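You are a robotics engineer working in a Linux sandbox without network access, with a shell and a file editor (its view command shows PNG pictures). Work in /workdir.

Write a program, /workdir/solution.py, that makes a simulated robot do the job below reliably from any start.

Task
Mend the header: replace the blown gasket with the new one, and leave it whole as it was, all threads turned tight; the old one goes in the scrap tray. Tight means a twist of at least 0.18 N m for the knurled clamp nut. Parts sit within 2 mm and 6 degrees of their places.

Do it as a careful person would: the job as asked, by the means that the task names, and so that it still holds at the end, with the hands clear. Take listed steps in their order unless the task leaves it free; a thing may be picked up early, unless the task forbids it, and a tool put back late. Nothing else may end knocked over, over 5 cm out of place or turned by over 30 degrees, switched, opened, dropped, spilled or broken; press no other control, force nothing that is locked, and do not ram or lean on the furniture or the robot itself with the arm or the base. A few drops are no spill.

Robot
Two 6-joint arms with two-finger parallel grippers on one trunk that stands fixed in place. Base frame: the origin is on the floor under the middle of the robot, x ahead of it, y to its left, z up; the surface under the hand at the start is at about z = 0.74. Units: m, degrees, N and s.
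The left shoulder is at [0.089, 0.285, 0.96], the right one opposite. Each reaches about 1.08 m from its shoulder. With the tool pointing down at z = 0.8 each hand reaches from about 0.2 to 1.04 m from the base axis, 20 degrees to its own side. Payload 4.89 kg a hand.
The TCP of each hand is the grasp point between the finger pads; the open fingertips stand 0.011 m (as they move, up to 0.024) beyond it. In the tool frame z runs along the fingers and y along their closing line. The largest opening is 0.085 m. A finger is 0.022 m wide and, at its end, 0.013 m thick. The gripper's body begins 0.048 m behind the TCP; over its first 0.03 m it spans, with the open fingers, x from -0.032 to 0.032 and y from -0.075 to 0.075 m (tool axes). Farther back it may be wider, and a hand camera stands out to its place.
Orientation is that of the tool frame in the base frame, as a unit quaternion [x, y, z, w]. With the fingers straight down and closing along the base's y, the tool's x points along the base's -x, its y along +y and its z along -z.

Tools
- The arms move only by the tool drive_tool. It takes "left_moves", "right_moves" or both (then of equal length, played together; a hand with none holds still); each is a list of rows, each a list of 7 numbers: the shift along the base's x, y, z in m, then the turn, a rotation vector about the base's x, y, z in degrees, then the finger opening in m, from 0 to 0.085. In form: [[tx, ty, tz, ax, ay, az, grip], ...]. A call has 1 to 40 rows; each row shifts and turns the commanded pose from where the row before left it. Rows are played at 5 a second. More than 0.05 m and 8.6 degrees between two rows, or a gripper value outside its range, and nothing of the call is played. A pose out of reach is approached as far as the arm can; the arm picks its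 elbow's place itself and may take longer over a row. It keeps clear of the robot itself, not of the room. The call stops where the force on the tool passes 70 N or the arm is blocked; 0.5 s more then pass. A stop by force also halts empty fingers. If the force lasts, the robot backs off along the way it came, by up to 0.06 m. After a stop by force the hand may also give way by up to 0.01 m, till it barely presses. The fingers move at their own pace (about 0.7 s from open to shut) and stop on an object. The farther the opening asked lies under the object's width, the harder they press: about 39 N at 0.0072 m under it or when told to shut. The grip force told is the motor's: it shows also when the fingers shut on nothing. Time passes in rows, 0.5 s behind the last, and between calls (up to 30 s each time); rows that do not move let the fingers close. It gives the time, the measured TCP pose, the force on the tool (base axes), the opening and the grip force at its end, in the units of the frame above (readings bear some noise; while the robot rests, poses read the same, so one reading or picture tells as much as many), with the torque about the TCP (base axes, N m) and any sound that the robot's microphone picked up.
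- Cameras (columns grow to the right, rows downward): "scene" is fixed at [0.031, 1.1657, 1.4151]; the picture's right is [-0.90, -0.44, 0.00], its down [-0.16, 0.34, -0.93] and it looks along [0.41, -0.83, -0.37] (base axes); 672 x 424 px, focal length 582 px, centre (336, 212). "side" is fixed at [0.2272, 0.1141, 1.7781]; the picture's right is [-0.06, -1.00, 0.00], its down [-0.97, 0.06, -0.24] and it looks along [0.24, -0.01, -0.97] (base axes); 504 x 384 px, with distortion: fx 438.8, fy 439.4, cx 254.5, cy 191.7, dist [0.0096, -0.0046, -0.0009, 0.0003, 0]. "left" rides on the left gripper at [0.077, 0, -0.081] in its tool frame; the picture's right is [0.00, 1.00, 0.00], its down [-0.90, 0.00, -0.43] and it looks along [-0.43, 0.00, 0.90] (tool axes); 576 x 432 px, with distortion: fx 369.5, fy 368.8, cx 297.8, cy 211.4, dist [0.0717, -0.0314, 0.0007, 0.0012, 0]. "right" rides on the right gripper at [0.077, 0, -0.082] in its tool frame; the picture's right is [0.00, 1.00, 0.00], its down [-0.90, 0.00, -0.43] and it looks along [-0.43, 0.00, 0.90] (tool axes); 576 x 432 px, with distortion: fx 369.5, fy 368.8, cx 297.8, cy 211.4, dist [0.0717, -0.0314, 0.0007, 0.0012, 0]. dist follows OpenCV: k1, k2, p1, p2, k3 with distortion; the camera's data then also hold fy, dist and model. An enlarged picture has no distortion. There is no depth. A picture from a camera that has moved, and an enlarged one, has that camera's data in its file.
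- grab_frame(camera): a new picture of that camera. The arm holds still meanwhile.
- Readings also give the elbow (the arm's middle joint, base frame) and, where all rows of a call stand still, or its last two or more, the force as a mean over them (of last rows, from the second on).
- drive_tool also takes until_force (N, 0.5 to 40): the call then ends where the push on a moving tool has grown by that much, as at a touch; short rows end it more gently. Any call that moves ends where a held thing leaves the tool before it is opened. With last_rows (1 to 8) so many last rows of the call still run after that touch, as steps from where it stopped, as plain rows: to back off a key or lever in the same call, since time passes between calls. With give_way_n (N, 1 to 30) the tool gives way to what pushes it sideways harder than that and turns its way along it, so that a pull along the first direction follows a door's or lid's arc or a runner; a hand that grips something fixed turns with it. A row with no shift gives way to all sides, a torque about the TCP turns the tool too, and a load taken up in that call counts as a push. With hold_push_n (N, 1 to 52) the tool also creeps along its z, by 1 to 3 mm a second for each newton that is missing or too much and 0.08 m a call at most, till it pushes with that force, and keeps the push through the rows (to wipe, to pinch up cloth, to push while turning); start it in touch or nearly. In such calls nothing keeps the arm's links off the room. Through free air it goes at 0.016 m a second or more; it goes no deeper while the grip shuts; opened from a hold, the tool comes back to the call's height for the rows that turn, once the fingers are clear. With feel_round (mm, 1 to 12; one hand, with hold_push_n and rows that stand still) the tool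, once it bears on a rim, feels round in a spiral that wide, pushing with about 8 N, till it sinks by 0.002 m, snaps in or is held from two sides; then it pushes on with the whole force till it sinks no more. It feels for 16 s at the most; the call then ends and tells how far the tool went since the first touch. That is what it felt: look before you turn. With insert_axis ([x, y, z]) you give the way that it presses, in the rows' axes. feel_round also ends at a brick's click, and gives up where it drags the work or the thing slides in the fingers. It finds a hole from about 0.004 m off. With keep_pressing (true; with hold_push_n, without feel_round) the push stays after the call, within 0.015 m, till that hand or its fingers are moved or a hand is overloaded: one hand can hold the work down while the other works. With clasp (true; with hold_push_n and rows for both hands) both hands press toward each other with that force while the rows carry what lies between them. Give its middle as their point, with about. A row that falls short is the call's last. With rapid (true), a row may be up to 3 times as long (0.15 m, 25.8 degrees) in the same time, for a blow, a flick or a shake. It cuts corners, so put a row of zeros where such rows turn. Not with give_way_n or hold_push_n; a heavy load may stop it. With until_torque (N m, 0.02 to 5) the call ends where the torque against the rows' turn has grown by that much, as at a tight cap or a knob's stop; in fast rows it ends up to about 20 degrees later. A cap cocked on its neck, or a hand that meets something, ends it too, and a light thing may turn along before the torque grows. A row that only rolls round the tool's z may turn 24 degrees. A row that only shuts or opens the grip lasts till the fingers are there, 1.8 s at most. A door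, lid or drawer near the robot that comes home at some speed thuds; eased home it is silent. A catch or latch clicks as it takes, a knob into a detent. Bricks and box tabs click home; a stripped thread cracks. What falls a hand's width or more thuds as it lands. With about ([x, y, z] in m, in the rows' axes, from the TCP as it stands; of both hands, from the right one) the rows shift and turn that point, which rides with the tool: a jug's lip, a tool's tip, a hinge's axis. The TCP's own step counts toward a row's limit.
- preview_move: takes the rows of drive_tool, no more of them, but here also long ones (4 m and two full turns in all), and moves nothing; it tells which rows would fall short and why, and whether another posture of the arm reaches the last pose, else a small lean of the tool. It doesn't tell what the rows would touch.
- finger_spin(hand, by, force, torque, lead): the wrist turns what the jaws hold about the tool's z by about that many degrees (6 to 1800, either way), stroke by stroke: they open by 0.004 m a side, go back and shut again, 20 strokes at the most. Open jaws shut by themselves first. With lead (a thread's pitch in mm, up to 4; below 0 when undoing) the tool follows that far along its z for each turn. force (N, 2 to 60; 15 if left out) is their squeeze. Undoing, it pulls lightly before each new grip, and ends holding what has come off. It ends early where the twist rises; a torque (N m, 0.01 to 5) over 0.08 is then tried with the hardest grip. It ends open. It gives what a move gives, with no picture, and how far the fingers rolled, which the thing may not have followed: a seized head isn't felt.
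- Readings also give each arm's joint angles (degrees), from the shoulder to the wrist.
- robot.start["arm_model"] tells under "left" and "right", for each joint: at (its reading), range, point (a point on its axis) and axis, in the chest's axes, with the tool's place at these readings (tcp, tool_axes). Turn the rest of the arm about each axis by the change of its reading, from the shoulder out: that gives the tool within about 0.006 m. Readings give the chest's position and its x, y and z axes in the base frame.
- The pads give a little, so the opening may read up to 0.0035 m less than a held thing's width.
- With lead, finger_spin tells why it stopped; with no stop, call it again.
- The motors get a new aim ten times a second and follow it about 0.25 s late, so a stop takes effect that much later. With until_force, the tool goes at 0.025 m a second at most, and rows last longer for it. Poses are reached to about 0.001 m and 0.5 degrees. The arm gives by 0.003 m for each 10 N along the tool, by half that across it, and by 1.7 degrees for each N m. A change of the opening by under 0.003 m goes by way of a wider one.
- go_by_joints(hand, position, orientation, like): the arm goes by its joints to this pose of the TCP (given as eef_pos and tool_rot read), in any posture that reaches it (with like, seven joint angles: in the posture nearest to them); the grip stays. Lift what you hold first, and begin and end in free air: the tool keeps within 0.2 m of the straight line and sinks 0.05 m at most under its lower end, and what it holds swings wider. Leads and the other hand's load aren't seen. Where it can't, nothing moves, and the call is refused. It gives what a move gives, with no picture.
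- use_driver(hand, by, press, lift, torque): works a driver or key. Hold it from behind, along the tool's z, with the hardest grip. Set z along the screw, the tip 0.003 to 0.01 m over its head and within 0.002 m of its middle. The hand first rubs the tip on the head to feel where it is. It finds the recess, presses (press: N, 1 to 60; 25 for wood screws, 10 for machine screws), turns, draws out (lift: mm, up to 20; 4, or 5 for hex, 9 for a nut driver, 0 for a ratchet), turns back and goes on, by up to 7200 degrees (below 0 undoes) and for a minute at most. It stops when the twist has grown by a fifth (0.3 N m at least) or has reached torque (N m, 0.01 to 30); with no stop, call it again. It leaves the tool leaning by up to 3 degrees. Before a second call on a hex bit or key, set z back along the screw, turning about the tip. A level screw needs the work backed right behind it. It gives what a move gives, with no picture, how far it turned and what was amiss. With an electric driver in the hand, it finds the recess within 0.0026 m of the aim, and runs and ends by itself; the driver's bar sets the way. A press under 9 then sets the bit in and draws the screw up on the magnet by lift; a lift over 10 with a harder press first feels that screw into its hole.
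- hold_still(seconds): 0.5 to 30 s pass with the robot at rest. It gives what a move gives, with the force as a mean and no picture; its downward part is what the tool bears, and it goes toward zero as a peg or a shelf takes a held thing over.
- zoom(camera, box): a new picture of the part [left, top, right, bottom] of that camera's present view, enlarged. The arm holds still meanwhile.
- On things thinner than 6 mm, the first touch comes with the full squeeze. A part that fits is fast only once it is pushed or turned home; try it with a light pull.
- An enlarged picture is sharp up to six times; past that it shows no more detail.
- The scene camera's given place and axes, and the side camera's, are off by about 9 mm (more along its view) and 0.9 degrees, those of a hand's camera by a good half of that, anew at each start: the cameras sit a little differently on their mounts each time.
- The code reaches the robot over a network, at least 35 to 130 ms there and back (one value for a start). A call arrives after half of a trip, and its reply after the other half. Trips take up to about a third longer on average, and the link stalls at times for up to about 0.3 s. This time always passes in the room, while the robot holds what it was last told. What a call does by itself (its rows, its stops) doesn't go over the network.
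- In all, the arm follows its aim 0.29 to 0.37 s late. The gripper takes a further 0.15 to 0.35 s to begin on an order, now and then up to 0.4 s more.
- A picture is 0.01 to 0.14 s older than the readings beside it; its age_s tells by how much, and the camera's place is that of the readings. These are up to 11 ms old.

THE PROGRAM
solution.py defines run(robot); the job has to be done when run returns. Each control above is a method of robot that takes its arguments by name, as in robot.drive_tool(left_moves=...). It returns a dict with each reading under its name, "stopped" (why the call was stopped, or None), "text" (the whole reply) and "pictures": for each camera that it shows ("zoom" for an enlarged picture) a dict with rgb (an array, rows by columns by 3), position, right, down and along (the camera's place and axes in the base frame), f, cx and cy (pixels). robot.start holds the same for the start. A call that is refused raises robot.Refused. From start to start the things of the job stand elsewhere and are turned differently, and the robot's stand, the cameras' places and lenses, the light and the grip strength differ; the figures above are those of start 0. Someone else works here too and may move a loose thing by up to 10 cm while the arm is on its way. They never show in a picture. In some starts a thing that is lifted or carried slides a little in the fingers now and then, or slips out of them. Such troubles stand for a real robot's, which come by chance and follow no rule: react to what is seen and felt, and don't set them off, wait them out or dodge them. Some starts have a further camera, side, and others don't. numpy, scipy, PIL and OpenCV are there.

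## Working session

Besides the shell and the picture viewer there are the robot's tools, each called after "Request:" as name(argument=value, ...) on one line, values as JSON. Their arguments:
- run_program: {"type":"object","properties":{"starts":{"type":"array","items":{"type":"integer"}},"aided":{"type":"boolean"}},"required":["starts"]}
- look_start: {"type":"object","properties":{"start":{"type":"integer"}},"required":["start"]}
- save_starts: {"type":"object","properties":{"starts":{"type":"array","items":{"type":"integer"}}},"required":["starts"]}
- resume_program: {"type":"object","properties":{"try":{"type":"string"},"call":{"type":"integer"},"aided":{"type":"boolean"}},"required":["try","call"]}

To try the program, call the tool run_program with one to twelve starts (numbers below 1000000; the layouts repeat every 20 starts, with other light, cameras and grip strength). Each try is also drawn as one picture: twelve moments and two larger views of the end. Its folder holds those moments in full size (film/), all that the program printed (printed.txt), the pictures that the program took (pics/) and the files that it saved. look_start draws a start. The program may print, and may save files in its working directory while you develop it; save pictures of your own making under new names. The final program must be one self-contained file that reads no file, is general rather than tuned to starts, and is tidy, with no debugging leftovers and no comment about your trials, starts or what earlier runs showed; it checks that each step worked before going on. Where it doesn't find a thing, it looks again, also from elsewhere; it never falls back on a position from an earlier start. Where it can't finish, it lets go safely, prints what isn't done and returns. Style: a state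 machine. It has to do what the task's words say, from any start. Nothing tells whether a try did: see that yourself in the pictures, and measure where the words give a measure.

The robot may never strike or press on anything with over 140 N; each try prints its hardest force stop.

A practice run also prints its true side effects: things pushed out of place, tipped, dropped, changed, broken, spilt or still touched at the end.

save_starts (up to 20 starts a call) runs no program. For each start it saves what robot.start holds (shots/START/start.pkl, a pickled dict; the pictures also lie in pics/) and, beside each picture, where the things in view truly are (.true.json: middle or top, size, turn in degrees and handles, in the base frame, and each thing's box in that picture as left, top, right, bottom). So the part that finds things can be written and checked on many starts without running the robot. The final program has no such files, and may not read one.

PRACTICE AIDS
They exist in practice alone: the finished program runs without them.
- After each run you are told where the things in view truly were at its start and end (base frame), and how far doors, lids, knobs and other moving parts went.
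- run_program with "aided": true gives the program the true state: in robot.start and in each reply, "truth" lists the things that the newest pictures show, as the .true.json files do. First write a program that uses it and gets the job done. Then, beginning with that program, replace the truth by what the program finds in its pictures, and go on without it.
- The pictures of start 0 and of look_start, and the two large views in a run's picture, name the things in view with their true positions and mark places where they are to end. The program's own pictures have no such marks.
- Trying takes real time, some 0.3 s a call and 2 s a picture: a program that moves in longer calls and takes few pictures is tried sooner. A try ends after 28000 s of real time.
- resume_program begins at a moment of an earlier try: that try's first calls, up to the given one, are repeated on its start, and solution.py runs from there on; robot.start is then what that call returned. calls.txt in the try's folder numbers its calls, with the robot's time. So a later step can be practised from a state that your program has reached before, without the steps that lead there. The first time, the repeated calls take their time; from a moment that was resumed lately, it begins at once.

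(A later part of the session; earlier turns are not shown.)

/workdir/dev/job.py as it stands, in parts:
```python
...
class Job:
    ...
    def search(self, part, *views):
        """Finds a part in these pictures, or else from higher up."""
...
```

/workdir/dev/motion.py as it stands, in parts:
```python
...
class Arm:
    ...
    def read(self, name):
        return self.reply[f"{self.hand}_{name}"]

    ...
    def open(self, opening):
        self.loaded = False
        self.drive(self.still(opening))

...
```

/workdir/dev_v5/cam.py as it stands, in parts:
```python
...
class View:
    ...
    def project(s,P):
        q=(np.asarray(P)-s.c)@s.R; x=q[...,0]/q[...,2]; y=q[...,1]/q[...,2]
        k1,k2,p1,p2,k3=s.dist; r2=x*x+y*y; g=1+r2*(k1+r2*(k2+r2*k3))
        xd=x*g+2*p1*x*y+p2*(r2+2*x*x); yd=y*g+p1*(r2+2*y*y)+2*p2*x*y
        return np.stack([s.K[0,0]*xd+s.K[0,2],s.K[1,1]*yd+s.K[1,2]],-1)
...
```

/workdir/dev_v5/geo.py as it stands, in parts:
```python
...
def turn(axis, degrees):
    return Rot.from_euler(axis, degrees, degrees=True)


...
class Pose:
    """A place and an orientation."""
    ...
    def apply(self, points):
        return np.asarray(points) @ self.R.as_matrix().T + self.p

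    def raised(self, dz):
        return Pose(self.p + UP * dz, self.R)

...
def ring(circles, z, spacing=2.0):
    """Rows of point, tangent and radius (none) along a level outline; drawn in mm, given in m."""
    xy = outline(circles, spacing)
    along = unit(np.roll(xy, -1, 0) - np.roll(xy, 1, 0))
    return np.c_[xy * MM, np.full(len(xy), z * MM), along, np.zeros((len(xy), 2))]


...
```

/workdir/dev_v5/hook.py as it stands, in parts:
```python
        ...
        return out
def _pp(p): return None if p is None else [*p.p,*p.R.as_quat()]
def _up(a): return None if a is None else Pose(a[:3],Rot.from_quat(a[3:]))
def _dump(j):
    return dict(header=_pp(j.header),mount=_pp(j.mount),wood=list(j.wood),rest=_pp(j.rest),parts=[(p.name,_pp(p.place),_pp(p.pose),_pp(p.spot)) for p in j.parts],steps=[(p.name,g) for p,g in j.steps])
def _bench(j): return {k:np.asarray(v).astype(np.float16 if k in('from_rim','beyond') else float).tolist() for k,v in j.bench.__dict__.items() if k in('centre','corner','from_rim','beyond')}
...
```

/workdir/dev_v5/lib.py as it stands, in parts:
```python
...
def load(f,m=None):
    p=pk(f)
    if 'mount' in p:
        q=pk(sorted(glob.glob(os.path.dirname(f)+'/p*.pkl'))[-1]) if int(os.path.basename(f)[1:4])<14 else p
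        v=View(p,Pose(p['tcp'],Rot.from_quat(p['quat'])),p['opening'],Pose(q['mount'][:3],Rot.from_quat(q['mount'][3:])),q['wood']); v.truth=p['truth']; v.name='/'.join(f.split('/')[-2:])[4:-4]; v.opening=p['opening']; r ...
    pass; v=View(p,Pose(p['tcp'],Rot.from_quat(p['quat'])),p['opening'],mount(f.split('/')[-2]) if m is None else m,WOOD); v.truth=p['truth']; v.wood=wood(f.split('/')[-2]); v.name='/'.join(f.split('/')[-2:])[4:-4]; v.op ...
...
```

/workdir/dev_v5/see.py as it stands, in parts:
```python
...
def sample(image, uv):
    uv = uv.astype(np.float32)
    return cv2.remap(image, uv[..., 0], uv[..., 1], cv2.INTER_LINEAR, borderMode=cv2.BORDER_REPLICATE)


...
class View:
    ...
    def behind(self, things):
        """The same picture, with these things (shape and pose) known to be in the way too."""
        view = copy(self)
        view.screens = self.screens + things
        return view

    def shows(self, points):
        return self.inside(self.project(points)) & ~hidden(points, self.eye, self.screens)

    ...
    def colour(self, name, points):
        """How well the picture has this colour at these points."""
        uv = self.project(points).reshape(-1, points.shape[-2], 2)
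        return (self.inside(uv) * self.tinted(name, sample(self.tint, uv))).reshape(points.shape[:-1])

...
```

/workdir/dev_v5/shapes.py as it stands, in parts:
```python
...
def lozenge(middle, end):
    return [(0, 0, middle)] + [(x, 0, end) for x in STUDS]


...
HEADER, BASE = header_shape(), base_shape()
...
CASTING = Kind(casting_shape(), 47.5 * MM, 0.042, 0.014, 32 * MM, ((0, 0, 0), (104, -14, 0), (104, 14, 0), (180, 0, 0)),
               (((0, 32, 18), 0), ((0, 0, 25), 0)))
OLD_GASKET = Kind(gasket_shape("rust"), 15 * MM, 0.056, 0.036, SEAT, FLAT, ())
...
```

Request:
run_program(starts=[62,63,64,65,66,67,68,69,70,71,72,73])

```text
start 62: the program crashed; ended at 825 s after 495 calls; force stops 0; side effects: none; picture: runs/039_start62/film.png
truly, at the start (base frame, m): new gasket middle [0.579, -0.095, 0.759], turned -90.0 degrees; header casting middle [0.556, 0.125, 0.788], turned -90.0 degrees; clamp yoke middle [0.527, 0.125, 0.798], turned -90.0 degrees; knurled clamp nut middle [0.527, 0.16, 0.823], turned -90.0 degrees; knurled clamp nut middle [0.527, 0.09, 0.823], turned -90.0 degrees; blown gasket middle [0.527, 0.125, 0.771], turned -90.0 degrees; scrap tray top [0.427, -0.031, 0.744], turned -95.0 degrees; gasket rest middle [0.579, -0.095, 0.749], turned -90.0 degrees; wet header leaflet middle [0.731, 0.055, 0.873], turned -90.0 degrees; whistle lever middle [0.433, -0.259, 0.764], turned -90.0 degrees; scrap tray middle [0.427, -0.031, 0.751], turned -95.0 degrees; whistle leaflet middle [0.731, -0.385, 0.873], turned -90.0 degrees; valve spring middle [0.363, -0.21, 0.759], turned -90.0 degrees; steel ball middle [0.363, -0.26, 0.761], turned -90.0 degrees; acorn nut middle [0.439, -0.363, 0.763], turned -90.0 degrees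; valve plunger middle [0.363, -0.315, 0.763], turned -90.0 degrees
truly, at the end (base frame, m): new gasket middle [0.526, 0.125, 0.771], turned -90.0 degrees; header casting middle [0.556, 0.125, 0.788], turned -90.0 degrees; clamp yoke middle [0.527, 0.125, 0.798], turned -90.0 degrees; knurled clamp nut middle [0.527, 0.16, 0.823], turned 19.0 degrees; knurled clamp nut middle [0.527, 0.09, 0.823], turned 22.0 degrees; blown gasket middle [0.428, -0.03, 0.745], turned -93.0 degrees; scrap tray top [0.427, -0.031, 0.744], turned -95.0 degrees; scrap tray middle [0.427, -0.031, 0.751], turned -95.0 degrees; wet header leaflet middle [0.731, 0.055, 0.873], turned -90.0 degrees; whistle bell middle [0.433, -0.485, 0.773], turned -90.0 degrees; gasket rest middle [0.579, -0.095, 0.749], turned -90.0 degrees; spacer sleeve middle [0.433, -0.42, 0.771], turned -90.0 degrees; valve bonnet middle [0.363, -0.435, 0.768], turned -90.0 degrees; copper washer middle [0.363, -0.5, 0.759], turned -90.0 degrees; acorn nut middle [0.439, -0.363, 0.763], turned -90.0 degrees; pivot pin middle [0.36, -0.37, 0.761], turned -90.0 degrees
The header is mended.
Traceback (most recent call last):
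  File "solution.py", line 1769, in run
    if job.bench: _json.dump(dict(states=R.states,bench=_bench(job)),open('states.json','w'))
                  ~~~~~~~~~~^^^^^^^^^^^^^^^^^^^^^^^^^^^^^^^^^^^^^^^^^^^^^^^^^^^^^^^^^^^^^^^^^
TypeError: Object of type float32 is not JSON serializable

start 63: the program crashed; ended at 909 s after 518 calls; force stops 0; side effects: none; picture: runs/039_start63/film.png
truly, at the start (base frame, m): new gasket middle [0.44, 0.017, 0.759], turned -84.0 degrees; header casting middle [0.556, 0.125, 0.788], turned -90.0 degrees; clamp yoke middle [0.527, 0.125, 0.798], turned -90.0 degrees; knurled clamp nut middle [0.527, 0.16, 0.823], turned -90.0 degrees; knurled clamp nut middle [0.527, 0.09, 0.823], turned -90.0 degrees; blown gasket middle [0.527, 0.125, 0.771], turned -90.0 degrees; scrap tray top [0.39, 0.188, 0.744], turned -94.0 degrees; wet header leaflet middle [0.727, 0.051, 0.873], turned -91.0 degrees; gasket rest middle [0.44, 0.017, 0.749], turned -84.0 degrees; whistle lever middle [0.433, -0.259, 0.764], turned -90.0 degrees; valve spring middle [0.363, -0.21, 0.759], turned -90.0 degrees; steel ball middle [0.363, -0.26, 0.761], turned -90.0 degrees; valve plunger middle [0.363, -0.315, 0.763], turned -90.0 degrees; scrap tray middle [0.39, 0.188, 0.751], turned -94.0 degrees; whistle leaflet middle [0.731, -0.385, 0.873], turned -90.0 degrees; acorn nut middle [0.439, -0.363, 0.763], turned -90.0 degrees
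truly, at the end (base frame, m): new gasket middle [0.526, 0.126, 0.771], turned -90.0 degrees; header casting middle [0.556, 0.125, 0.788], turned -90.0 degrees; clamp yoke middle [0.527, 0.125, 0.798], turned -91.0 degrees; knurled clamp nut middle [0.527, 0.16, 0.823], turned 16.0 degrees; knurled clamp nut middle [0.527, 0.09, 0.823], turned -66.0 degrees; blown gasket middle [0.39, 0.189, 0.745], turned -93.0 degrees; scrap tray top [0.39, 0.188, 0.744], turned -94.0 degrees; scrap tray middle [0.39, 0.188, 0.751], turned -94.0 degrees; gasket rest middle [0.44, 0.017, 0.749], turned -84.0 degrees; wet header leaflet middle [0.727, 0.051, 0.873], turned -91.0 degrees; whistle bell middle [0.433, -0.485, 0.773], turned -90.0 degrees; spacer sleeve middle [0.433, -0.42, 0.771], turned -90.0 degrees; valve bonnet middle [0.363, -0.435, 0.768], turned -90.0 degrees; copper washer middle [0.363, -0.5, 0.759], turned -90.0 degrees; acorn nut middle [0.439, -0.363, 0.763], turned -90.0 degrees; pivot pin middle [0.36, -0.37, 0.761], turned -90.0 degrees
The header is mended.
Traceback (most recent call last):
  File "solution.py", line 1769, in run
    if job.bench: _json.dump(dict(states=R.states,bench=_bench(job)),open('states.json','w'))
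                  ~~~~~~~~~~^^^^^^^^^^^^^^^^^^^^^^^^^^^^^^^^^^^^^^^^^^^^^^^^^^^^^^^^^^^^^^^^^
TypeError: Object of type float32 is not JSON serializable

start 64: the program crashed; ended at 924 s after 553 calls; force stops 0; side effects: none; picture: runs/039_start64/film.png
truly, at the start (base frame, m): new gasket middle [0.633, -0.143, 0.759], turned -93.0 degrees; header casting middle [0.656, 0.075, 0.788], turned -90.0 degrees; clamp yoke middle [0.627, 0.075, 0.798], turned -90.0 degrees; knurled clamp nut middle [0.627, 0.11, 0.823], turned -90.0 degrees; knurled clamp nut middle [0.627, 0.04, 0.823], turned -90.0 degrees; blown gasket middle [0.627, 0.075, 0.771], turned -90.0 degrees; scrap tray top [0.502, -0.038, 0.744], turned 85.0 degrees; valve spring middle [0.463, -0.26, 0.759], turned -90.0 degrees; gasket rest middle [0.633, -0.143, 0.749], turned -93.0 degrees; whistle lever middle [0.533, -0.309, 0.764], turned -90.0 degrees; scrap tray middle [0.502, -0.038, 0.751], turned 85.0 degrees; steel ball middle [0.463, -0.31, 0.761], turned -90.0 degrees; valve plunger middle [0.463, -0.365, 0.763], turned -90.0 degrees; acorn nut middle [0.539, -0.413, 0.763], turned -90.0 degrees; pivot pin middle [0.46, -0.42, 0.761], turned -90.0 degrees; wet header leaflet middle [0.837, 0.009, 0.873], turned -90.0 degrees
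truly, at the end (base frame, m): new gasket middle [0.626, 0.076, 0.771], turned -90.0 degrees; header casting middle [0.656, 0.075, 0.788], turned -90.0 degrees; clamp yoke middle [0.627, 0.075, 0.798], turned -91.0 degrees; knurled clamp nut middle [0.627, 0.11, 0.823], turned 17.0 degrees; knurled clamp nut middle [0.627, 0.04, 0.823], turned 56.0 degrees; blown gasket middle [0.503, -0.035, 0.745], turned 85.0 degrees; scrap tray top [0.502, -0.038, 0.744], turned 85.0 degrees; scrap tray middle [0.502, -0.038, 0.751], turned 85.0 degrees; wet header leaflet middle [0.837, 0.009, 0.873], turned -90.0 degrees; gasket rest middle [0.633, -0.143, 0.749], turned -93.0 degrees; whistle bell middle [0.533, -0.535, 0.773], turned -90.0 degrees; valve bonnet middle [0.463, -0.485, 0.768], turned -90.0 degrees; spacer sleeve middle [0.533, -0.47, 0.771], turned -90.0 degrees; copper washer middle [0.463, -0.55, 0.759], turned -90.0 degrees; pivot pin middle [0.46, -0.42, 0.761], turned -90.0 degrees; valve plunger middle [0.463, -0.365, 0.763], turned -90.0 degrees
The header is mended.
Traceback (most recent call last):
  File "solution.py", line 1769, in run
    if job.bench: _json.dump(dict(states=R.states,bench=_bench(job)),open('states.json','w'))
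                  ~~~~~~~~~~^^^^^^^^^^^^^^^^^^^^^^^^^^^^^^^^^^^^^^^^^^^^^^^^^^^^^^^^^^^^^^^^^
TypeError: Object of type float32 is not JSON serializable

start 65: the program crashed; ended at 947 s after 495 calls; force stops 0; side effects: none; picture: runs/039_start65/film.png
truly, at the start (base frame, m): new gasket middle [0.6, -0.084, 0.759], turned -107.0 degrees; header casting middle [0.656, 0.075, 0.788], turned -90.0 degrees; clamp yoke middle [0.627, 0.075, 0.798], turned -90.0 degrees; knurled clamp nut middle [0.627, 0.11, 0.823], turned -90.0 degrees; knurled clamp nut middle [0.627, 0.04, 0.823], turned -90.0 degrees; blown gasket middle [0.627, 0.075, 0.771], turned -90.0 degrees; scrap tray top [0.464, -0.028, 0.744], turned -86.0 degrees; gasket rest middle [0.6, -0.084, 0.749], turned -107.0 degrees; valve spring middle [0.463, -0.26, 0.759], turned -90.0 degrees; scrap tray middle [0.464, -0.028, 0.751], turned -86.0 degrees; whistle lever middle [0.533, -0.309, 0.764], turned -90.0 degrees; steel ball middle [0.463, -0.31, 0.761], turned -90.0 degrees; wet header leaflet middle [0.822, 0.002, 0.873], turned -91.0 degrees; valve plunger middle [0.463, -0.365, 0.763], turned -90.0 degrees
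truly, at the end (base frame, m): new gasket middle [0.626, 0.075, 0.771], turned -90.0 degrees; header casting middle [0.655, 0.075, 0.788], turned -90.0 degrees; clamp yoke middle [0.627, 0.075, 0.798], turned -90.0 degrees; knurled clamp nut middle [0.627, 0.11, 0.823], turned 27.0 degrees; knurled clamp nut middle [0.627, 0.04, 0.823], turned -68.0 degrees; blown gasket middle [0.467, -0.025, 0.745], turned -86.0 degrees; scrap tray top [0.464, -0.028, 0.744], turned -86.0 degrees; scrap tray middle [0.464, -0.028, 0.751], turned -86.0 degrees; gasket rest middle [0.6, -0.084, 0.749], turned -107.0 degrees; wet header leaflet middle [0.822, 0.002, 0.873], turned -91.0 degrees; whistle bell middle [0.533, -0.535, 0.773], turned -90.0 degrees; valve bonnet middle [0.463, -0.485, 0.768], turned -90.0 degrees; spacer sleeve middle [0.533, -0.47, 0.771], turned -90.0 degrees; copper washer middle [0.463, -0.55, 0.759], turned -90.0 degrees; pivot pin middle [0.46, -0.42, 0.761], turned -90.0 degrees; valve plunger middle [0.463, -0.365, 0.763], turned -90.0 degrees
The header is mended.
Traceback (most recent call last):
  File "solution.py", line 1769, in run
    if job.bench: _json.dump(dict(states=R.states,bench=_bench(job)),open('states.json','w'))
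                  ~~~~~~~~~~^^^^^^^^^^^^^^^^^^^^^^^^^^^^^^^^^^^^^^^^^^^^^^^^^^^^^^^^^^^^^^^^^
TypeError: Object of type float32 is not JSON serializable

start 66: the program crashed; ended at 866 s after 524 calls; force stops 0; side effects: none; picture: runs/039_start66/film.png
truly, at the start (base frame, m): new gasket middle [0.562, -0.013, 0.759], turned -97.0 degrees; header casting middle [0.606, 0.175, 0.788], turned -90.0 degrees; clamp yoke middle [0.577, 0.175, 0.798], turned -90.0 degrees; knurled clamp nut middle [0.577, 0.21, 0.823], turned -90.0 degrees; knurled clamp nut middle [0.577, 0.14, 0.823], turned -90.0 degrees; blown gasket middle [0.577, 0.175, 0.771], turned -90.0 degrees; scrap tray top [0.458, 0.053, 0.744], turned -91.0 degrees; whistle lever middle [0.483, -0.209, 0.764], turned -90.0 degrees; valve spring middle [0.413, -0.16, 0.759], turned -90.0 degrees; gasket rest middle [0.562, -0.013, 0.749], turned -97.0 degrees; steel ball middle [0.413, -0.21, 0.761], turned -90.0 degrees; valve plunger middle [0.413, -0.265, 0.763], turned -90.0 degrees; acorn nut middle [0.489, -0.313, 0.763], turned -90.0 degrees; scrap tray middle [0.458, 0.053, 0.751], turned -91.0 degrees; spacer sleeve middle [0.483, -0.37, 0.771], turned -90.0 degrees; whistle leaflet middle [0.781, -0.335, 0.873], turned -90.0 degrees
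truly, at the end (base frame, m): new gasket middle [0.577, 0.176, 0.771], turned -90.0 degrees; header casting middle [0.606, 0.174, 0.788], turned -90.0 degrees; clamp yoke middle [0.577, 0.174, 0.798], turned -90.0 degrees; knurled clamp nut middle [0.577, 0.21, 0.823], turned 22.0 degrees; knurled clamp nut middle [0.577, 0.14, 0.823], turned -11.0 degrees; blown gasket middle [0.459, 0.056, 0.745], turned -91.0 degrees; scrap tray top [0.458, 0.053, 0.744], turned -91.0 degrees; scrap tray middle [0.458, 0.053, 0.751], turned -91.0 degrees; wet header leaflet middle [0.778, 0.103, 0.873], turned -90.0 degrees; gasket rest middle [0.562, -0.013, 0.749], turned -97.0 degrees; whistle bell middle [0.483, -0.435, 0.773], turned -90.0 degrees; copper washer middle [0.413, -0.45, 0.759], turned -90.0 degrees; valve bonnet middle [0.413, -0.385, 0.768], turned -90.0 degrees; spacer sleeve middle [0.483, -0.37, 0.771], turned -90.0 degrees; pivot pin middle [0.41, -0.32, 0.761], turned -90.0 degrees; whistle parts board middle [0.449, -0.335, 0.753], turned -90.0 degrees
The header is mended.
Traceback (most recent call last):
  File "solution.py", line 1769, in run
    if job.bench: _json.dump(dict(states=R.states,bench=_bench(job)),open('states.json','w'))
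                  ~~~~~~~~~~^^^^^^^^^^^^^^^^^^^^^^^^^^^^^^^^^^^^^^^^^^^^^^^^^^^^^^^^^^^^^^^^^
TypeError: Object of type float32 is not JSON serializable

start 67: the program crashed; ended at 920 s after 496 calls; force stops 0; side effects: none; picture: runs/039_start67/film.png
truly, at the start (base frame, m): new gasket middle [0.536, -0.179, 0.759], turned -98.0 degrees; header casting middle [0.556, 0.025, 0.788], turned -90.0 degrees; clamp yoke middle [0.527, 0.025, 0.798], turned -90.0 degrees; knurled clamp nut middle [0.527, 0.06, 0.823], turned -90.0 degrees; knurled clamp nut middle [0.527, -0.01, 0.823], turned -90.0 degrees; blown gasket middle [0.527, 0.025, 0.771], turned -90.0 degrees; scrap tray top [0.393, -0.168, 0.744], turned -72.0 degrees; whistle leaflet middle [0.731, -0.485, 0.873], turned -90.0 degrees; wet header leaflet middle [0.731, -0.045, 0.873], turned -90.0 degrees; whistle lever middle [0.433, -0.359, 0.764], turned -90.0 degrees; gasket rest middle [0.536, -0.179, 0.749], turned -98.0 degrees; acorn nut middle [0.439, -0.463, 0.763], turned -90.0 degrees; spacer sleeve middle [0.433, -0.52, 0.771], turned -90.0 degrees; valve plunger middle [0.363, -0.415, 0.763], turned -90.0 degrees; valve spring middle [0.363, -0.31, 0.759], turned -90.0 degrees; whistle parts board middle [0.399, -0.485, 0.753], turned -90.0 degrees
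truly, at the end (base frame, m): new gasket middle [0.527, 0.025, 0.771], turned -90.0 degrees; header casting middle [0.555, 0.026, 0.788], turned -90.0 degrees; clamp yoke middle [0.527, 0.025, 0.798], turned -90.0 degrees; knurled clamp nut middle [0.527, 0.06, 0.823], turned 29.0 degrees; knurled clamp nut middle [0.527, -0.01, 0.823], turned 55.0 degrees; blown gasket middle [0.392, -0.168, 0.745], turned -72.0 degrees; scrap tray top [0.393, -0.168, 0.744], turned -72.0 degrees; wet header leaflet middle [0.731, -0.045, 0.873], turned -90.0 degrees; gasket rest middle [0.536, -0.179, 0.749], turned -98.0 degrees; scrap tray middle [0.393, -0.168, 0.751], turned -72.0 degrees; spacer sleeve middle [0.433, -0.52, 0.771], turned -90.0 degrees; whistle bell middle [0.433, -0.585, 0.773], turned -90.0 degrees; acorn nut middle [0.439, -0.463, 0.763], turned -90.0 degrees; valve bonnet middle [0.363, -0.535, 0.768], turned -90.0 degrees; valve plunger middle [0.363, -0.415, 0.763], turned -90.0 degrees; pivot pin middle [0.361, -0.47, 0.761], turned -90.0 degrees
The header is mended.
Traceback (most recent call last):
  File "solution.py", line 1769, in run
    if job.bench: _json.dump(dict(states=R.states,bench=_bench(job)),open('states.json','w'))
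                  ~~~~~~~~~~^^^^^^^^^^^^^^^^^^^^^^^^^^^^^^^^^^^^^^^^^^^^^^^^^^^^^^^^^^^^^^^^^
TypeError: Object of type float32 is not JSON serializable

start 68: the program crashed; ended at 846 s after 522 calls; force stops 0; side effects: none; picture: runs/039_start68/film.png
truly, at the start (base frame, m): new gasket middle [0.566, -0.106, 0.759], turned -99.0 degrees; header casting middle [0.556, 0.075, 0.788], turned -90.0 degrees; clamp yoke middle [0.527, 0.075, 0.798], turned -90.0 degrees; knurled clamp nut middle [0.527, 0.11, 0.823], turned -90.0 degrees; knurled clamp nut middle [0.527, 0.04, 0.823], turned -90.0 degrees; blown gasket middle [0.527, 0.075, 0.771], turned -90.0 degrees; scrap tray top [0.417, -0.077, 0.744], turned -81.0 degrees; gasket rest middle [0.566, -0.106, 0.749], turned -99.0 degrees; wet header leaflet middle [0.731, 0.005, 0.873], turned -90.0 degrees; whistle leaflet middle [0.731, -0.435, 0.873], turned -90.0 degrees; whistle lever middle [0.433, -0.309, 0.764], turned -90.0 degrees; scrap tray middle [0.417, -0.077, 0.751], turned -81.0 degrees; valve spring middle [0.363, -0.26, 0.759], turned -90.0 degrees; steel ball middle [0.363, -0.31, 0.761], turned -90.0 degrees; acorn nut middle [0.439, -0.413, 0.763], turned -90.0 degrees; valve plunger middle [0.363, -0.365, 0.763], turned -90.0 degrees
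truly, at the end (base frame, m): new gasket middle [0.527, 0.076, 0.771], turned -90.0 degrees; header casting middle [0.556, 0.074, 0.788], turned -90.0 degrees; clamp yoke middle [0.528, 0.075, 0.798], turned -90.0 degrees; knurled clamp nut middle [0.527, 0.11, 0.823], turned -87.0 degrees; knurled clamp nut middle [0.527, 0.04, 0.823], turned 24.0 degrees; blown gasket middle [0.415, -0.075, 0.745], turned -81.0 degrees; scrap tray top [0.417, -0.077, 0.744], turned -81.0 degrees; scrap tray middle [0.417, -0.077, 0.751], turned -81.0 degrees; wet header leaflet middle [0.731, 0.005, 0.873], turned -90.0 degrees; gasket rest middle [0.567, -0.106, 0.749], turned -99.0 degrees; whistle bell middle [0.433, -0.535, 0.773], turned -90.0 degrees; spacer sleeve middle [0.433, -0.47, 0.771], turned -90.0 degrees; valve bonnet middle [0.363, -0.485, 0.768], turned -90.0 degrees; acorn nut middle [0.439, -0.413, 0.763], turned -90.0 degrees; copper washer middle [0.363, -0.55, 0.759], turned -90.0 degrees; pivot pin middle [0.36, -0.42, 0.761], turned -90.0 degrees
The header is mended.
Traceback (most recent call last):
  File "solution.py", line 1769, in run
    if job.bench: _json.dump(dict(states=R.states,bench=_bench(job)),open('states.json','w'))
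                  ~~~~~~~~~~^^^^^^^^^^^^^^^^^^^^^^^^^^^^^^^^^^^^^^^^^^^^^^^^^^^^^^^^^^^^^^^^^
TypeError: Object of type float32 is not JSON serializable

start 69: the program crashed; ended at 919 s after 548 calls; force stops 0; side effects: none; picture: runs/039_start69/film.png
truly, at the start (base frame, m): new gasket middle [0.398, -0.135, 0.759], turned -84.0 degrees; header casting middle [0.456, 0.075, 0.788], turned -90.0 degrees; clamp yoke middle [0.427, 0.075, 0.798], turned -90.0 degrees; knurled clamp nut middle [0.427, 0.11, 0.823], turned -90.0 degrees; knurled clamp nut middle [0.427, 0.04, 0.823], turned -90.0 degrees; blown gasket middle [0.427, 0.075, 0.771], turned -90.0 degrees; scrap tray top [0.285, -0.011, 0.744], turned -85.0 degrees; whistle leaflet middle [0.631, -0.435, 0.873], turned -90.0 degrees; wet header leaflet middle [0.631, 0.005, 0.873], turned -90.0 degrees; gasket rest middle [0.398, -0.135, 0.749], turned -84.0 degrees; whistle lever middle [0.333, -0.309, 0.764], turned -90.0 degrees; acorn nut middle [0.339, -0.413, 0.763], turned -90.0 degrees
truly, at the end (base frame, m): new gasket middle [0.428, 0.076, 0.771], turned -90.0 degrees; header casting middle [0.456, 0.075, 0.788], turned -90.0 degrees; clamp yoke middle [0.427, 0.074, 0.798], turned -90.0 degrees; knurled clamp nut middle [0.427, 0.11, 0.823], turned 68.0 degrees; knurled clamp nut middle [0.427, 0.04, 0.823], turned -33.0 degrees; blown gasket middle [0.288, -0.011, 0.745], turned -85.0 degrees; scrap tray top [0.285, -0.011, 0.744], turned -85.0 degrees; scrap tray middle [0.285, -0.011, 0.751], turned -85.0 degrees; wet header leaflet middle [0.631, 0.005, 0.873], turned -90.0 degrees; gasket rest middle [0.398, -0.135, 0.749], turned -84.0 degrees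; whistle leaflet middle [0.631, -0.435, 0.873], turned -90.0 degrees; whistle bell middle [0.333, -0.535, 0.773], turned -90.0 degrees; spacer sleeve middle [0.333, -0.47, 0.771], turned -90.0 degrees; acorn nut middle [0.339, -0.413, 0.763], turned -90.0 degrees; valve bonnet middle [0.263, -0.485, 0.768], turned -90.0 degrees; whistle parts board middle [0.299, -0.435, 0.753], turned -90.0 degrees
The header is mended.
Traceback (most recent call last):
  File "solution.py", line 1769, in run
    if job.bench: _json.dump(dict(states=R.states,bench=_bench(job)),open('states.json','w'))
                  ~~~~~~~~~~^^^^^^^^^^^^^^^^^^^^^^^^^^^^^^^^^^^^^^^^^^^^^^^^^^^^^^^^^^^^^^^^^
TypeError: Object of type float32 is not JSON serializable

start 70: the program crashed; ended at 891 s after 476 calls; force stops 0; side effects: none; picture: runs/039_start70/film.png
truly, at the start (base frame, m): new gasket middle [0.51, 0.022, 0.759], turned -104.0 degrees; header casting middle [0.556, 0.175, 0.788], turned -90.0 degrees; clamp yoke middle [0.527, 0.175, 0.798], turned -90.0 degrees; knurled clamp nut middle [0.527, 0.21, 0.823], turned -90.0 degrees; knurled clamp nut middle [0.527, 0.14, 0.823], turned -90.0 degrees; blown gasket middle [0.527, 0.175, 0.771], turned -90.0 degrees; scrap tray top [0.376, 0.004, 0.744], turned -86.0 degrees; whistle lever middle [0.433, -0.209, 0.764], turned -90.0 degrees; gasket rest middle [0.51, 0.022, 0.749], turned -104.0 degrees; wet header leaflet middle [0.732, 0.103, 0.873], turned -91.0 degrees; whistle leaflet middle [0.731, -0.335, 0.873], turned -90.0 degrees; valve plunger middle [0.363, -0.265, 0.763], turned -90.0 degrees; acorn nut middle [0.439, -0.313, 0.763], turned -90.0 degrees; scrap tray middle [0.376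, 0.004, 0.751], turned -86.0 degrees; spacer sleeve middle [0.433, -0.37, 0.771], turned -90.0 degrees; pivot pin middle [0.36, -0.32, 0.761], turned -90.0 degrees
truly, at the end (base frame, m): new gasket middle [0.527, 0.175, 0.771], turned -90.0 degrees; header casting middle [0.556, 0.175, 0.788], turned -90.0 degrees; clamp yoke middle [0.527, 0.175, 0.798], turned -90.0 degrees; knurled clamp nut middle [0.527, 0.21, 0.823], turned 14.0 degrees; knurled clamp nut middle [0.527, 0.14, 0.823], turned 36.0 degrees; blown gasket middle [0.378, 0.005, 0.745], turned -86.0 degrees; scrap tray top [0.376, 0.004, 0.744], turned -86.0 degrees; gasket rest middle [0.51, 0.022, 0.749], turned -104.0 degrees; wet header leaflet middle [0.732, 0.103, 0.873], turned -91.0 degrees; scrap tray middle [0.376, 0.004, 0.751], turned -86.0 degrees; whistle bell middle [0.433, -0.435, 0.773], turned -90.0 degrees; spacer sleeve middle [0.433, -0.37, 0.771], turned -90.0 degrees; copper washer middle [0.363, -0.45, 0.759], turned -90.0 degrees; valve bonnet middle [0.363, -0.385, 0.768], turned -90.0 degrees; acorn nut middle [0.439, -0.313, 0.763], turned -90.0 degrees; whistle parts board middle [0.399, -0.335, 0.753], turned -90.0 degrees
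The header is mended.
Traceback (most recent call last):
  File "solution.py", line 1769, in run
    if job.bench: _json.dump(dict(states=R.states,bench=_bench(job)),open('states.json','w'))
                  ~~~~~~~~~~^^^^^^^^^^^^^^^^^^^^^^^^^^^^^^^^^^^^^^^^^^^^^^^^^^^^^^^^^^^^^^^^^
TypeError: Object of type float32 is not JSON serializable

start 71: the program crashed; ended at 1871 s after 590 calls; force stops 0; side effects: none; picture: runs/039_start71/film.png
truly, at the start (base frame, m): new gasket middle [0.449, -0.091, 0.759], turned -95.0 degrees; header casting middle [0.456, 0.075, 0.788], turned -90.0 degrees; clamp yoke middle [0.427, 0.075, 0.798], turned -90.0 degrees; knurled clamp nut middle [0.427, 0.11, 0.823], turned -90.0 degrees; knurled clamp nut middle [0.427, 0.04, 0.823], turned -90.0 degrees; blown gasket middle [0.427, 0.075, 0.771], turned -90.0 degrees; scrap tray top [0.29, -0.123, 0.744], turned -55.0 degrees; whistle leaflet middle [0.631, -0.435, 0.873], turned -90.0 degrees; wet header leaflet middle [0.631, 0.005, 0.873], turned -90.0 degrees; gasket rest middle [0.449, -0.091, 0.749], turned -95.0 degrees; whistle lever middle [0.333, -0.309, 0.764], turned -90.0 degrees; acorn nut middle [0.339, -0.413, 0.763], turned -90.0 degrees; spacer sleeve middle [0.333, -0.47, 0.771], turned -90.0 degrees; valve spring middle [0.263, -0.26, 0.759], turned -90.0 degrees; steel ball middle [0.263, -0.31, 0.761], turned -90.0 degrees
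truly, at the end (base frame, m): new gasket middle [0.449, -0.091, 0.759], turned -95.0 degrees; header casting middle [0.328, 0.054, 0.758], turned -135.0 degrees; clamp yoke middle [0.377, -0.065, 0.757], turned -90.0 degrees; knurled clamp nut middle [0.287, 0.145, 0.748], turned 71.0 degrees; knurled clamp nut middle [0.286, 0.006, 0.748], turned 73.0 degrees; blown gasket middle [0.308, 0.074, 0.741], turned -135.0 degrees; scrap tray top [0.29, -0.123, 0.744], turned -55.0 degrees; scrap tray middle [0.29, -0.123, 0.751], turned -55.0 degrees; whistle leaflet middle [0.631, -0.435, 0.873], turned -90.0 degrees; whistle bell middle [0.333, -0.535, 0.773], turned -90.0 degrees; spacer sleeve middle [0.333, -0.47, 0.771], turned -90.0 degrees; acorn nut middle [0.339, -0.413, 0.763], turned -90.0 degrees; valve spring middle [0.263, -0.26, 0.759], turned -90.0 degrees; gasket rest middle [0.449, -0.091, 0.749], turned -95.0 degrees; valve bonnet middle [0.263, -0.485, 0.768], turned -90.0 degrees; whistle parts board middle [0.299, -0.435, 0.753], turned -90.0 degrees
Stopped: the old gasket is nowhere to be seen. Not done: old gasket to the tray, new gasket to the header, casting to the header, yoke to the header, first nut to the header, second nut to the header.
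Traceback (most recent call last):
  File "solution.py", line 1769, in run
    if job.bench: _json.dump(dict(states=R.states,bench=_bench(job)),open('states.json','w'))
                  ~~~~~~~~~~^^^^^^^^^^^^^^^^^^^^^^^^^^^^^^^^^^^^^^^^^^^^^^^^^^^^^^^^^^^^^^^^^
TypeError: Object of type float32 is not JSON serializable

start 72: the program crashed; ended at 1232 s after 585 calls; force stops 0; side effects: none; picture: runs/039_start72/film.png
truly, at the start (base frame, m): new gasket middle [0.9, -0.069, 0.759], turned -74.0 degrees; header casting middle [0.906, 0.125, 0.788], turned -90.0 degrees; clamp yoke middle [0.877, 0.125, 0.798], turned -90.0 degrees; knurled clamp nut middle [0.877, 0.16, 0.823], turned -90.0 degrees; knurled clamp nut middle [0.877, 0.09, 0.823], turned -90.0 degrees; blown gasket middle [0.877, 0.125, 0.771], turned -90.0 degrees; scrap tray top [0.735, 0.013, 0.744], turned -109.0 degrees; valve spring middle [0.713, -0.21, 0.759], turned -90.0 degrees; steel ball middle [0.713, -0.26, 0.761], turned -90.0 degrees; valve plunger middle [0.713, -0.315, 0.763], turned -90.0 degrees; scrap tray middle [0.735, 0.013, 0.751], turned -109.0 degrees; whistle lever middle [0.783, -0.259, 0.764], turned -90.0 degrees
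truly, at the end (base frame, m): new gasket middle [0.876, 0.125, 0.771], turned -90.0 degrees; header casting middle [0.906, 0.124, 0.788], turned -90.0 degrees; clamp yoke middle [0.877, 0.125, 0.798], turned -90.0 degrees; knurled clamp nut middle [0.877, 0.16, 0.823], turned 30.0 degrees; knurled clamp nut middle [0.877, 0.09, 0.823], turned 14.0 degrees; blown gasket middle [0.737, 0.013, 0.745], turned -109.0 degrees; scrap tray top [0.735, 0.013, 0.744], turned -109.0 degrees; scrap tray middle [0.735, 0.013, 0.751], turned -109.0 degrees; wet header leaflet middle [1.081, 0.055, 0.873], turned -90.0 degrees; gasket rest middle [0.9, -0.069, 0.749], turned -74.0 degrees; valve spring middle [0.713, -0.21, 0.759], turned -90.0 degrees; valve bonnet middle [0.713, -0.435, 0.768], turned -90.0 degrees; copper washer middle [0.713, -0.5, 0.759], turned -90.0 degrees; whistle lever middle [0.783, -0.259, 0.764], turned -90.0 degrees; pivot pin middle [0.71, -0.37, 0.761], turned -90.0 degrees
The header is mended.
Traceback (most recent call last):
  File "solution.py", line 1769, in run
    if job.bench: _json.dump(dict(states=R.states,bench=_bench(job)),open('states.json','w'))
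                  ~~~~~~~~~~^^^^^^^^^^^^^^^^^^^^^^^^^^^^^^^^^^^^^^^^^^^^^^^^^^^^^^^^^^^^^^^^^
TypeError: Object of type float32 is not JSON serializable

start 73: the program crashed; ended at 899 s after 502 calls; force stops 0; side effects: none; picture: runs/039_start73/film.png
truly, at the start (base frame, m): new gasket middle [0.465, -0.073, 0.759], turned -74.0 degrees; header casting middle [0.456, 0.075, 0.788], turned -90.0 degrees; clamp yoke middle [0.427, 0.075, 0.798], turned -90.0 degrees; knurled clamp nut middle [0.427, 0.11, 0.823], turned -90.0 degrees; knurled clamp nut middle [0.427, 0.04, 0.823], turned -90.0 degrees; blown gasket middle [0.427, 0.075, 0.771], turned -90.0 degrees; scrap tray top [0.326, -0.123, 0.744], turned -86.0 degrees; wet header leaflet middle [0.633, 0.005, 0.873], turned -89.0 degrees; whistle leaflet middle [0.631, -0.435, 0.873], turned -90.0 degrees; gasket rest middle [0.465, -0.073, 0.749], turned -74.0 degrees; whistle lever middle [0.333, -0.309, 0.764], turned -90.0 degrees; scrap tray middle [0.326, -0.123, 0.751], turned -86.0 degrees
truly, at the end (base frame, m): new gasket middle [0.426, 0.074, 0.771], turned -90.0 degrees; header casting middle [0.455, 0.075, 0.788], turned -90.0 degrees; clamp yoke middle [0.427, 0.075, 0.798], turned -90.0 degrees; knurled clamp nut middle [0.427, 0.11, 0.823], turned 41.0 degrees; knurled clamp nut middle [0.427, 0.04, 0.823], turned 32.0 degrees; blown gasket middle [0.325, -0.121, 0.745], turned -86.0 degrees; scrap tray top [0.326, -0.123, 0.744], turned -86.0 degrees; gasket rest middle [0.465, -0.073, 0.749], turned -74.0 degrees; wet header leaflet middle [0.633, 0.005, 0.873], turned -89.0 degrees; scrap tray middle [0.326, -0.123, 0.751], turned -86.0 degrees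; whistle leaflet middle [0.631, -0.435, 0.873], turned -90.0 degrees; whistle bell middle [0.333, -0.535, 0.773], turned -90.0 degrees; spacer sleeve middle [0.333, -0.47, 0.771], turned -90.0 degrees; acorn nut middle [0.339, -0.413, 0.763], turned -90.0 degrees; valve bonnet middle [0.263, -0.485, 0.768], turned -90.0 degrees; whistle parts board middle [0.299, -0.435, 0.753], turned -90.0 degrees
The header is mended.
Traceback (most recent call last):
  File "solution.py", line 1769, in run
    if job.bench: _json.dump(dict(states=R.states,bench=_bench(job)),open('states.json','w'))
                  ~~~~~~~~~~^^^^^^^^^^^^^^^^^^^^^^^^^^^^^^^^^^^^^^^^^^^^^^^^^^^^^^^^^^^^^^^^^
TypeError: Object of type float32 is not JSON serializable
```

```bash
cd /workdir/dev; sed -i "s/wood=list(j.wood)/wood=[float(w) for w in j.wood]/; s/def _pp(p): return None if p is None else \[\*p.p,\*p.R.as_quat()\]/def _pp(p): return None if p is None else [float(x) for x in (*p.p,*p.R.as_quat())]/" hook.py; grep -n "float(w)\|def _pp" hook.py | cut -c1-150; grep -n "casting" /workdir/runs/039_start71/trace.txt | head -3; awk '/FIND casting/{f=1} f' /workdir/runs/039_start71/trace.txt | grep -v "fit \|preview" | head -50 | cut -c1-170
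```

```text
39:def _pp(p): return None if p is None else [float(x) for x in (*p.p,*p.R.as_quat())]
42:    return dict(header=_pp(j.header),mount=_pp(j.mount),wood=[float(w) for w in j.wood],rest=_pp(j.rest),parts=[(p.name,_pp(p.place),_pp(p.pose),_p
125:311 #157 FIND casting the bench at [426.9  74.9 772. ] yaw -89.9 tilt 0.0
127:313 #160   pic p025_find_casting
130:313 #160   search casting at [427.1  74.9 772.2] yaw -89.8 tilt 0.6
311 #157 FIND casting the bench at [426.9  74.9 772. ] yaw -89.9 tilt 0.0
311 #158   grip work cost 5 yaw -270 lean 0 [427.  75. 819.]
313 #160   pic p025_find_casting
313 #160   search casting at [427.1  74.9 772.2] yaw -89.8 tilt 0.6
313 #160 GRASP casting the bench at [427.1  74.9 772.2] yaw -89.8 tilt 0.6
313 #161   grip work cost 4 yaw -270 lean 0 [427.  75. 820.]
321 #167   pic p026_grasp_casting
322 #168 LIFT casting the bench at [427.   74.9 772.4] yaw -89.8 tilt 0.4
326 #171   pic p027_lift_casting
333 #176   pic p028_lift_casting
333 #176   shed_gasket  
336 #179   pic p029_lift_casting
336 #179   hold True [ 0.4 -0.  46.9] at [426.2  75.1 842.5] yaw -89.8 tilt 0.2
336 #179 LAY_DOWN casting the bench at [426.2  75.1 842.5] yaw -89.8 tilt 0.2
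342 #183   pic p030_laydown_casting
342 #183   hold True [ 0.4 -0.  47. ] at [304.1  75.4 843.7] yaw -134.5 tilt 0.3
348 #187   stop [0.3072, 0.0741, 0.7894] [0.2, 0.5, -4.2] [0.04, 0.01, 0.02] the force on the tool changed by as much as was asked; the c
351 #189 FIND casting the bench at [307.   73.7 740. ] yaw -134.5 tilt 0.0
351 #191   grip work cost 0 yaw -315 lean 0 [307.  74. 787.]
353 #193   pic p031_find_casting
353 #193   search casting at [307.9  74.4 740.1] yaw -134.6 tilt 0.6
353 #193 FIND old gasket the tray at [426.9  74.9 770. ] yaw -89.9 tilt 0.0
353 #195   grip work cost 16 yaw -270 lean 0 [427.  75. 785.]
357 #197   pic p032_find_oldgasket
357 #197   askew None
372 #199   pic p033_find_oldgasket
387 #202   pic p034_find_oldgasket
387 #202   askew None
395 #204   pic p035_find_oldgasket
395 #204   askew None
404 #206   pic p036_find_oldgasket
424 #209   pic p037_find_oldgasket
424 #209   askew None
431 #211   pic p038_find_oldgasket
444 #214   pic p039_find_oldgasket
444 #214   askew None
449 #216   pic p040_find_oldgasket
461 #220   pic p041_find_oldgasket
461 #220   askew None
469 #222   pic p042_find_oldgasket
480 #226   pic p043_find_oldgasket
480 #226   askew None
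480 #226   search old gasket at [453.7 106.3 740. ] yaw -77.3 tilt 0.0
480 #226 FIND old gasket the tray at [453.7 106.3 740. ] yaw -77.3 tilt 0.0
480 #230   grip look cost 1012 yaw 0 lean 0 [454. 106. 841.]
485 #232   pic p044_find_oldgasket
504 #235   pic p045_find_oldgasket
504 #235   askew None
512 #237   pic p046_find_oldgasket
530 #240   pic p047_find_oldgasket
```

```bash
cd /workdir/runs; for d in 039_*; do echo "$d $(grep -c RECOVER $d/trace.txt) rec; finds $(grep -c ' FIND ' $d/trace.txt); shed pics $(ls $d | grep -c lift_casting); askew $(grep -c askew $d/trace.txt) thread_false $(grep -c 'thread_on False' $d/trace.txt) $(grep RECOVER $d/trace.txt | cut -d' ' -f1,4-7 | tr '\n' ';')"; done; cat /workdir/dev/mk.py
```

```text
039_start62 1 rec; finds 22; shed pics 4; askew 0 thread_false 0 250 second nut the bench;
039_start63 0 rec; finds 21; shed pics 4; askew 0 thread_false 0 
039_start64 0 rec; finds 23; shed pics 6; askew 0 thread_false 1 
039_start65 0 rec; finds 21; shed pics 3; askew 0 thread_false 0 
039_start66 0 rec; finds 23; shed pics 3; askew 0 thread_false 0 
039_start67 0 rec; finds 21; shed pics 7; askew 0 thread_false 0 
039_start68 0 rec; finds 22; shed pics 6; askew 0 thread_false 2 
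039_start69 1 rec; finds 22; shed pics 7; askew 0 thread_false 0 339 casting the bench at;
039_start70 0 rec; finds 24; shed pics 3; askew 0 thread_false 0 
039_start71 0 rec; finds 23; shed pics 3; askew 90 thread_false 0 
039_start72 2 rec; finds 26; shed pics 4; askew 1 thread_false 0 338 yoke the bench at;611 casting the header at;
039_start73 0 rec; finds 22; shed pics 5; askew 0 thread_false 0 
import sys,glob,pickle,cv2,numpy as np
# usage: mk.py cols scale run/tag ... ; tag may carry :l,t,r,b
def get(spec):
    spec,*box=spec.split(':'); d,tag=spec.split('/'); k=0
    if '#' in tag: tag,k=tag.split('#'); k=int(k)
    f=sorted(glob.glob(f'/workdir/runs/{d}/*_{tag}.pkl') or glob.glob(f'/workdir/runs/{d}/{tag}*.pkl'))[k]
    im=pickle.load(open(f,'rb'))['rgb']
    if im.ndim<3: im=cv2.imdecode(im,1)
    im=np.ascontiguousarray(im[:,:,::-1])
    if box: l,t,r,b=map(int,box[0].split(',')); im=cv2.resize(im[t:b,l:r],(576,432),interpolation=cv2.INTER_CUBIC)
    return cv2.resize(im,(576,432)),d.split('_')[1]+' '+f.split('/')[-1][:-4]
cols,sc=int(sys.argv[1]),float(sys.argv[2]); ims=[]
for s in sys.argv[3:]:
    im,n=get(s); im=cv2.resize(im,None,fx=sc,fy=sc,interpolation=cv2.INTER_AREA); cv2.putText(im,n,(4,14),0,0.5,(0,255,255),1); ims.append(im)
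while len(ims)%cols: ims.append(ims[0]*0)
cv2.imwrite('/workdir/pics/m.png',np.vstack([np.hstack(ims[j:j+cols]) for j in range(0,len(ims),cols)]))
```

```bash
cd /workdir/dev; python3 mk.py 3 0.9 039_start71/p026 039_start71/p027 039_start71/p028 039_start71/p029 039_start71/p030 039_start71/p032
```

```text
(no output)
```

View /workdir/pics/m.png

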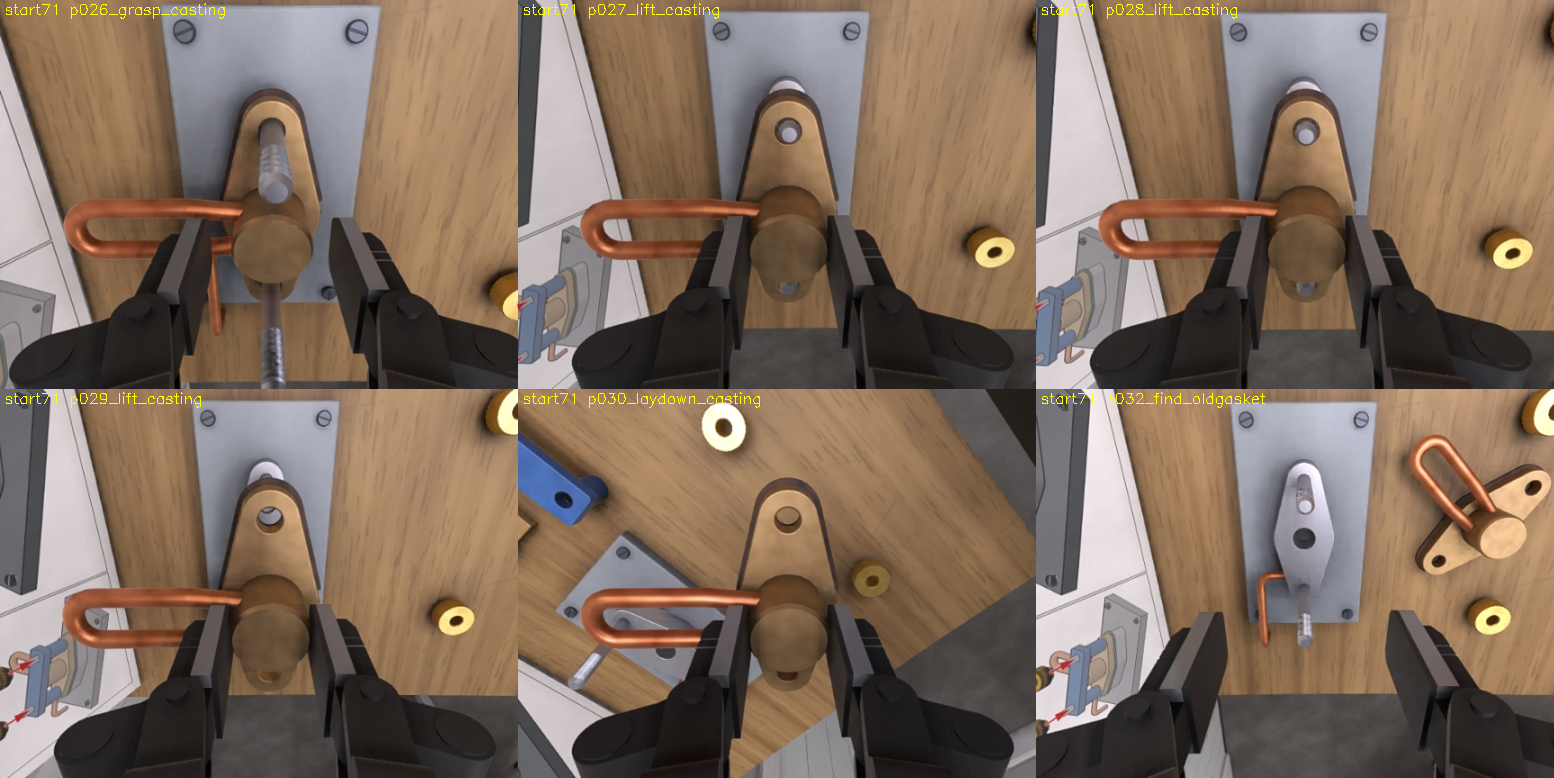

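```bash
cd /workdir/dev; cat > t31.py <<'EOF'
exec(open('lib.py').read())
import re
rows=[]; ims=[]
for run in sorted(glob.glob('/workdir/runs/0[23][4589]_*')):
    tr=open(run+'/trace.txt').read().split('\n') if os.path.exists(run+'/trace.txt') else []
    H=None; pics=[]
    for l in tr:
        m=re.search(r'LIFT casting .* at \[(.*?)\] yaw (\S+)',l)
        if m: cast=Pose(np.array(m.group(1).split(),float)/1e3,turn('z',float(m.group(2)))); pics=[]
        m=re.search(r'FIND casting the bench at \[(.*?)\] yaw (\S+)',l)
        if m and H is None: H=Pose(np.array(m.group(1).split(),float)/1e3-[0,0,.032],turn('z',float(m.group(2))))
        m=re.search(r'pic (p\d+_lift_casting)',l)
        if m: pics.append(m.group(1))
        if 'shed_gasket' in l and pics:
            for i,p in enumerate(pics):
                if not os.path.exists(f'{run}/{p}.pkl'): continue
                v=load(f'{run}/{p}.pkl'); c=Pose([*cast.p[:2],v.hand.p[2]-0.047],cast.R)
                rows.append((run[-11:],p[:4],i==len(pics)-1,v,H,c))
            pics=[]
pickle.dump([(a,b,c,f'/workdir/runs/{a}/{b}_lift_casting.pkl',[*H.p,H.yaw],[*k.p,k.yaw]) for a,b,c,v,H,k in rows],open('shed.pkl','wb'))
for run,p,last,v,H,c in rows:
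    seat=H.apply(ring(lozenge(17,8),31,1)[:,:3])
    bare=seat[v.behind([(BASE,H),(CASTING.shape,c),(OLD_GASKET.shape,c.raised(-0.003))]).shows(seat)]
    if len(bare)<3: print(run,p,last,'none'); continue
    uv=v.project(bare)[None]; rgb=sample(v.rgb,uv)[0].mean(0)
    print(run[-7:],p,'L' if last else '-',len(bare),'rust %.2f steel %.2f'%(v.colour('rust',bare).mean(),v.colour('steel',bare).mean()),rgb.astype(int),(sample(v.tint,uv)[0].mean(0)-v.wood).round(2))
EOF
python3 t31.py > /tmp/o.txt; wc -l /tmp/o.txt; grep " L " /tmp/o.txt | sort -k6 -n | head -8; echo; grep " - " /tmp/o.txt | sort -k8 -n | head -12; grep -c none /tmp/o.txt
```

```text
105 /tmp/o.txt
start71 p028 L 12 rust 0.07 steel 0.87 [184 174 182] [-0.17  0.34]
start26 p039 L 19 rust 0.89 steel 0.03 [67 54 53] [-0.01  0.25]
start30 p033 L 19 rust 0.94 steel 0.02 [69 51 47] [0.   0.23]
start72 p030 L 21 rust 0.94 steel 0.02 [76 57 50] [0.01 0.23]
start44 p030 L 19 rust 0.95 steel 0.02 [85 63 57] [-0.    0.23]
start50 p038 L 23 rust 0.95 steel 0.02 [93 75 74] [0.   0.24]
start69 p034 L 17 rust 0.95 steel 0.02 [75 58 54] [0.   0.23]
start33 p027 L 18 rust 0.96 steel 0.02 [81 62 55] [0.01 0.23]

start68 p027 - 16 rust 0.13 steel 0.71 [92 86 88] [-0.17  0.31]
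start68 p028 - 16 rust 0.09 steel 0.78 [95 90 93] [-0.17  0.32]
start68 p029 - 16 rust 0.09 steel 0.79 [98 93 97] [-0.18  0.32]
start26 p031 - 20 rust 0.07 steel 0.85 [84 82 87] [-0.18  0.34]
start26 p032 - 20 rust 0.07 steel 0.86 [87 85 92] [-0.18  0.34]
start64 p027 - 23 rust 0.04 steel 0.95 [91 87 93] [-0.19  0.36]
start18 p029 - 24 rust 0.03 steel 0.97 [136 119 127] [-0.19  0.36]
start64 p029 - 23 rust 0.03 steel 0.97 [101  96 103] [-0.19  0.36]
start71 p027 - 11 rust 0.04 steel 0.97 [187 179 189] [-0.19  0.35]
start18 p027 - 24 rust 0.03 steel 0.98 [132 115 123] [-0.19  0.37]
start18 p028 - 24 rust 0.03 steel 0.98 [129 113 121] [-0.19  0.37]
start30 p029 - 19 rust 0.02 steel 0.98 [121 113 124] [-0.21  0.38]
0
```

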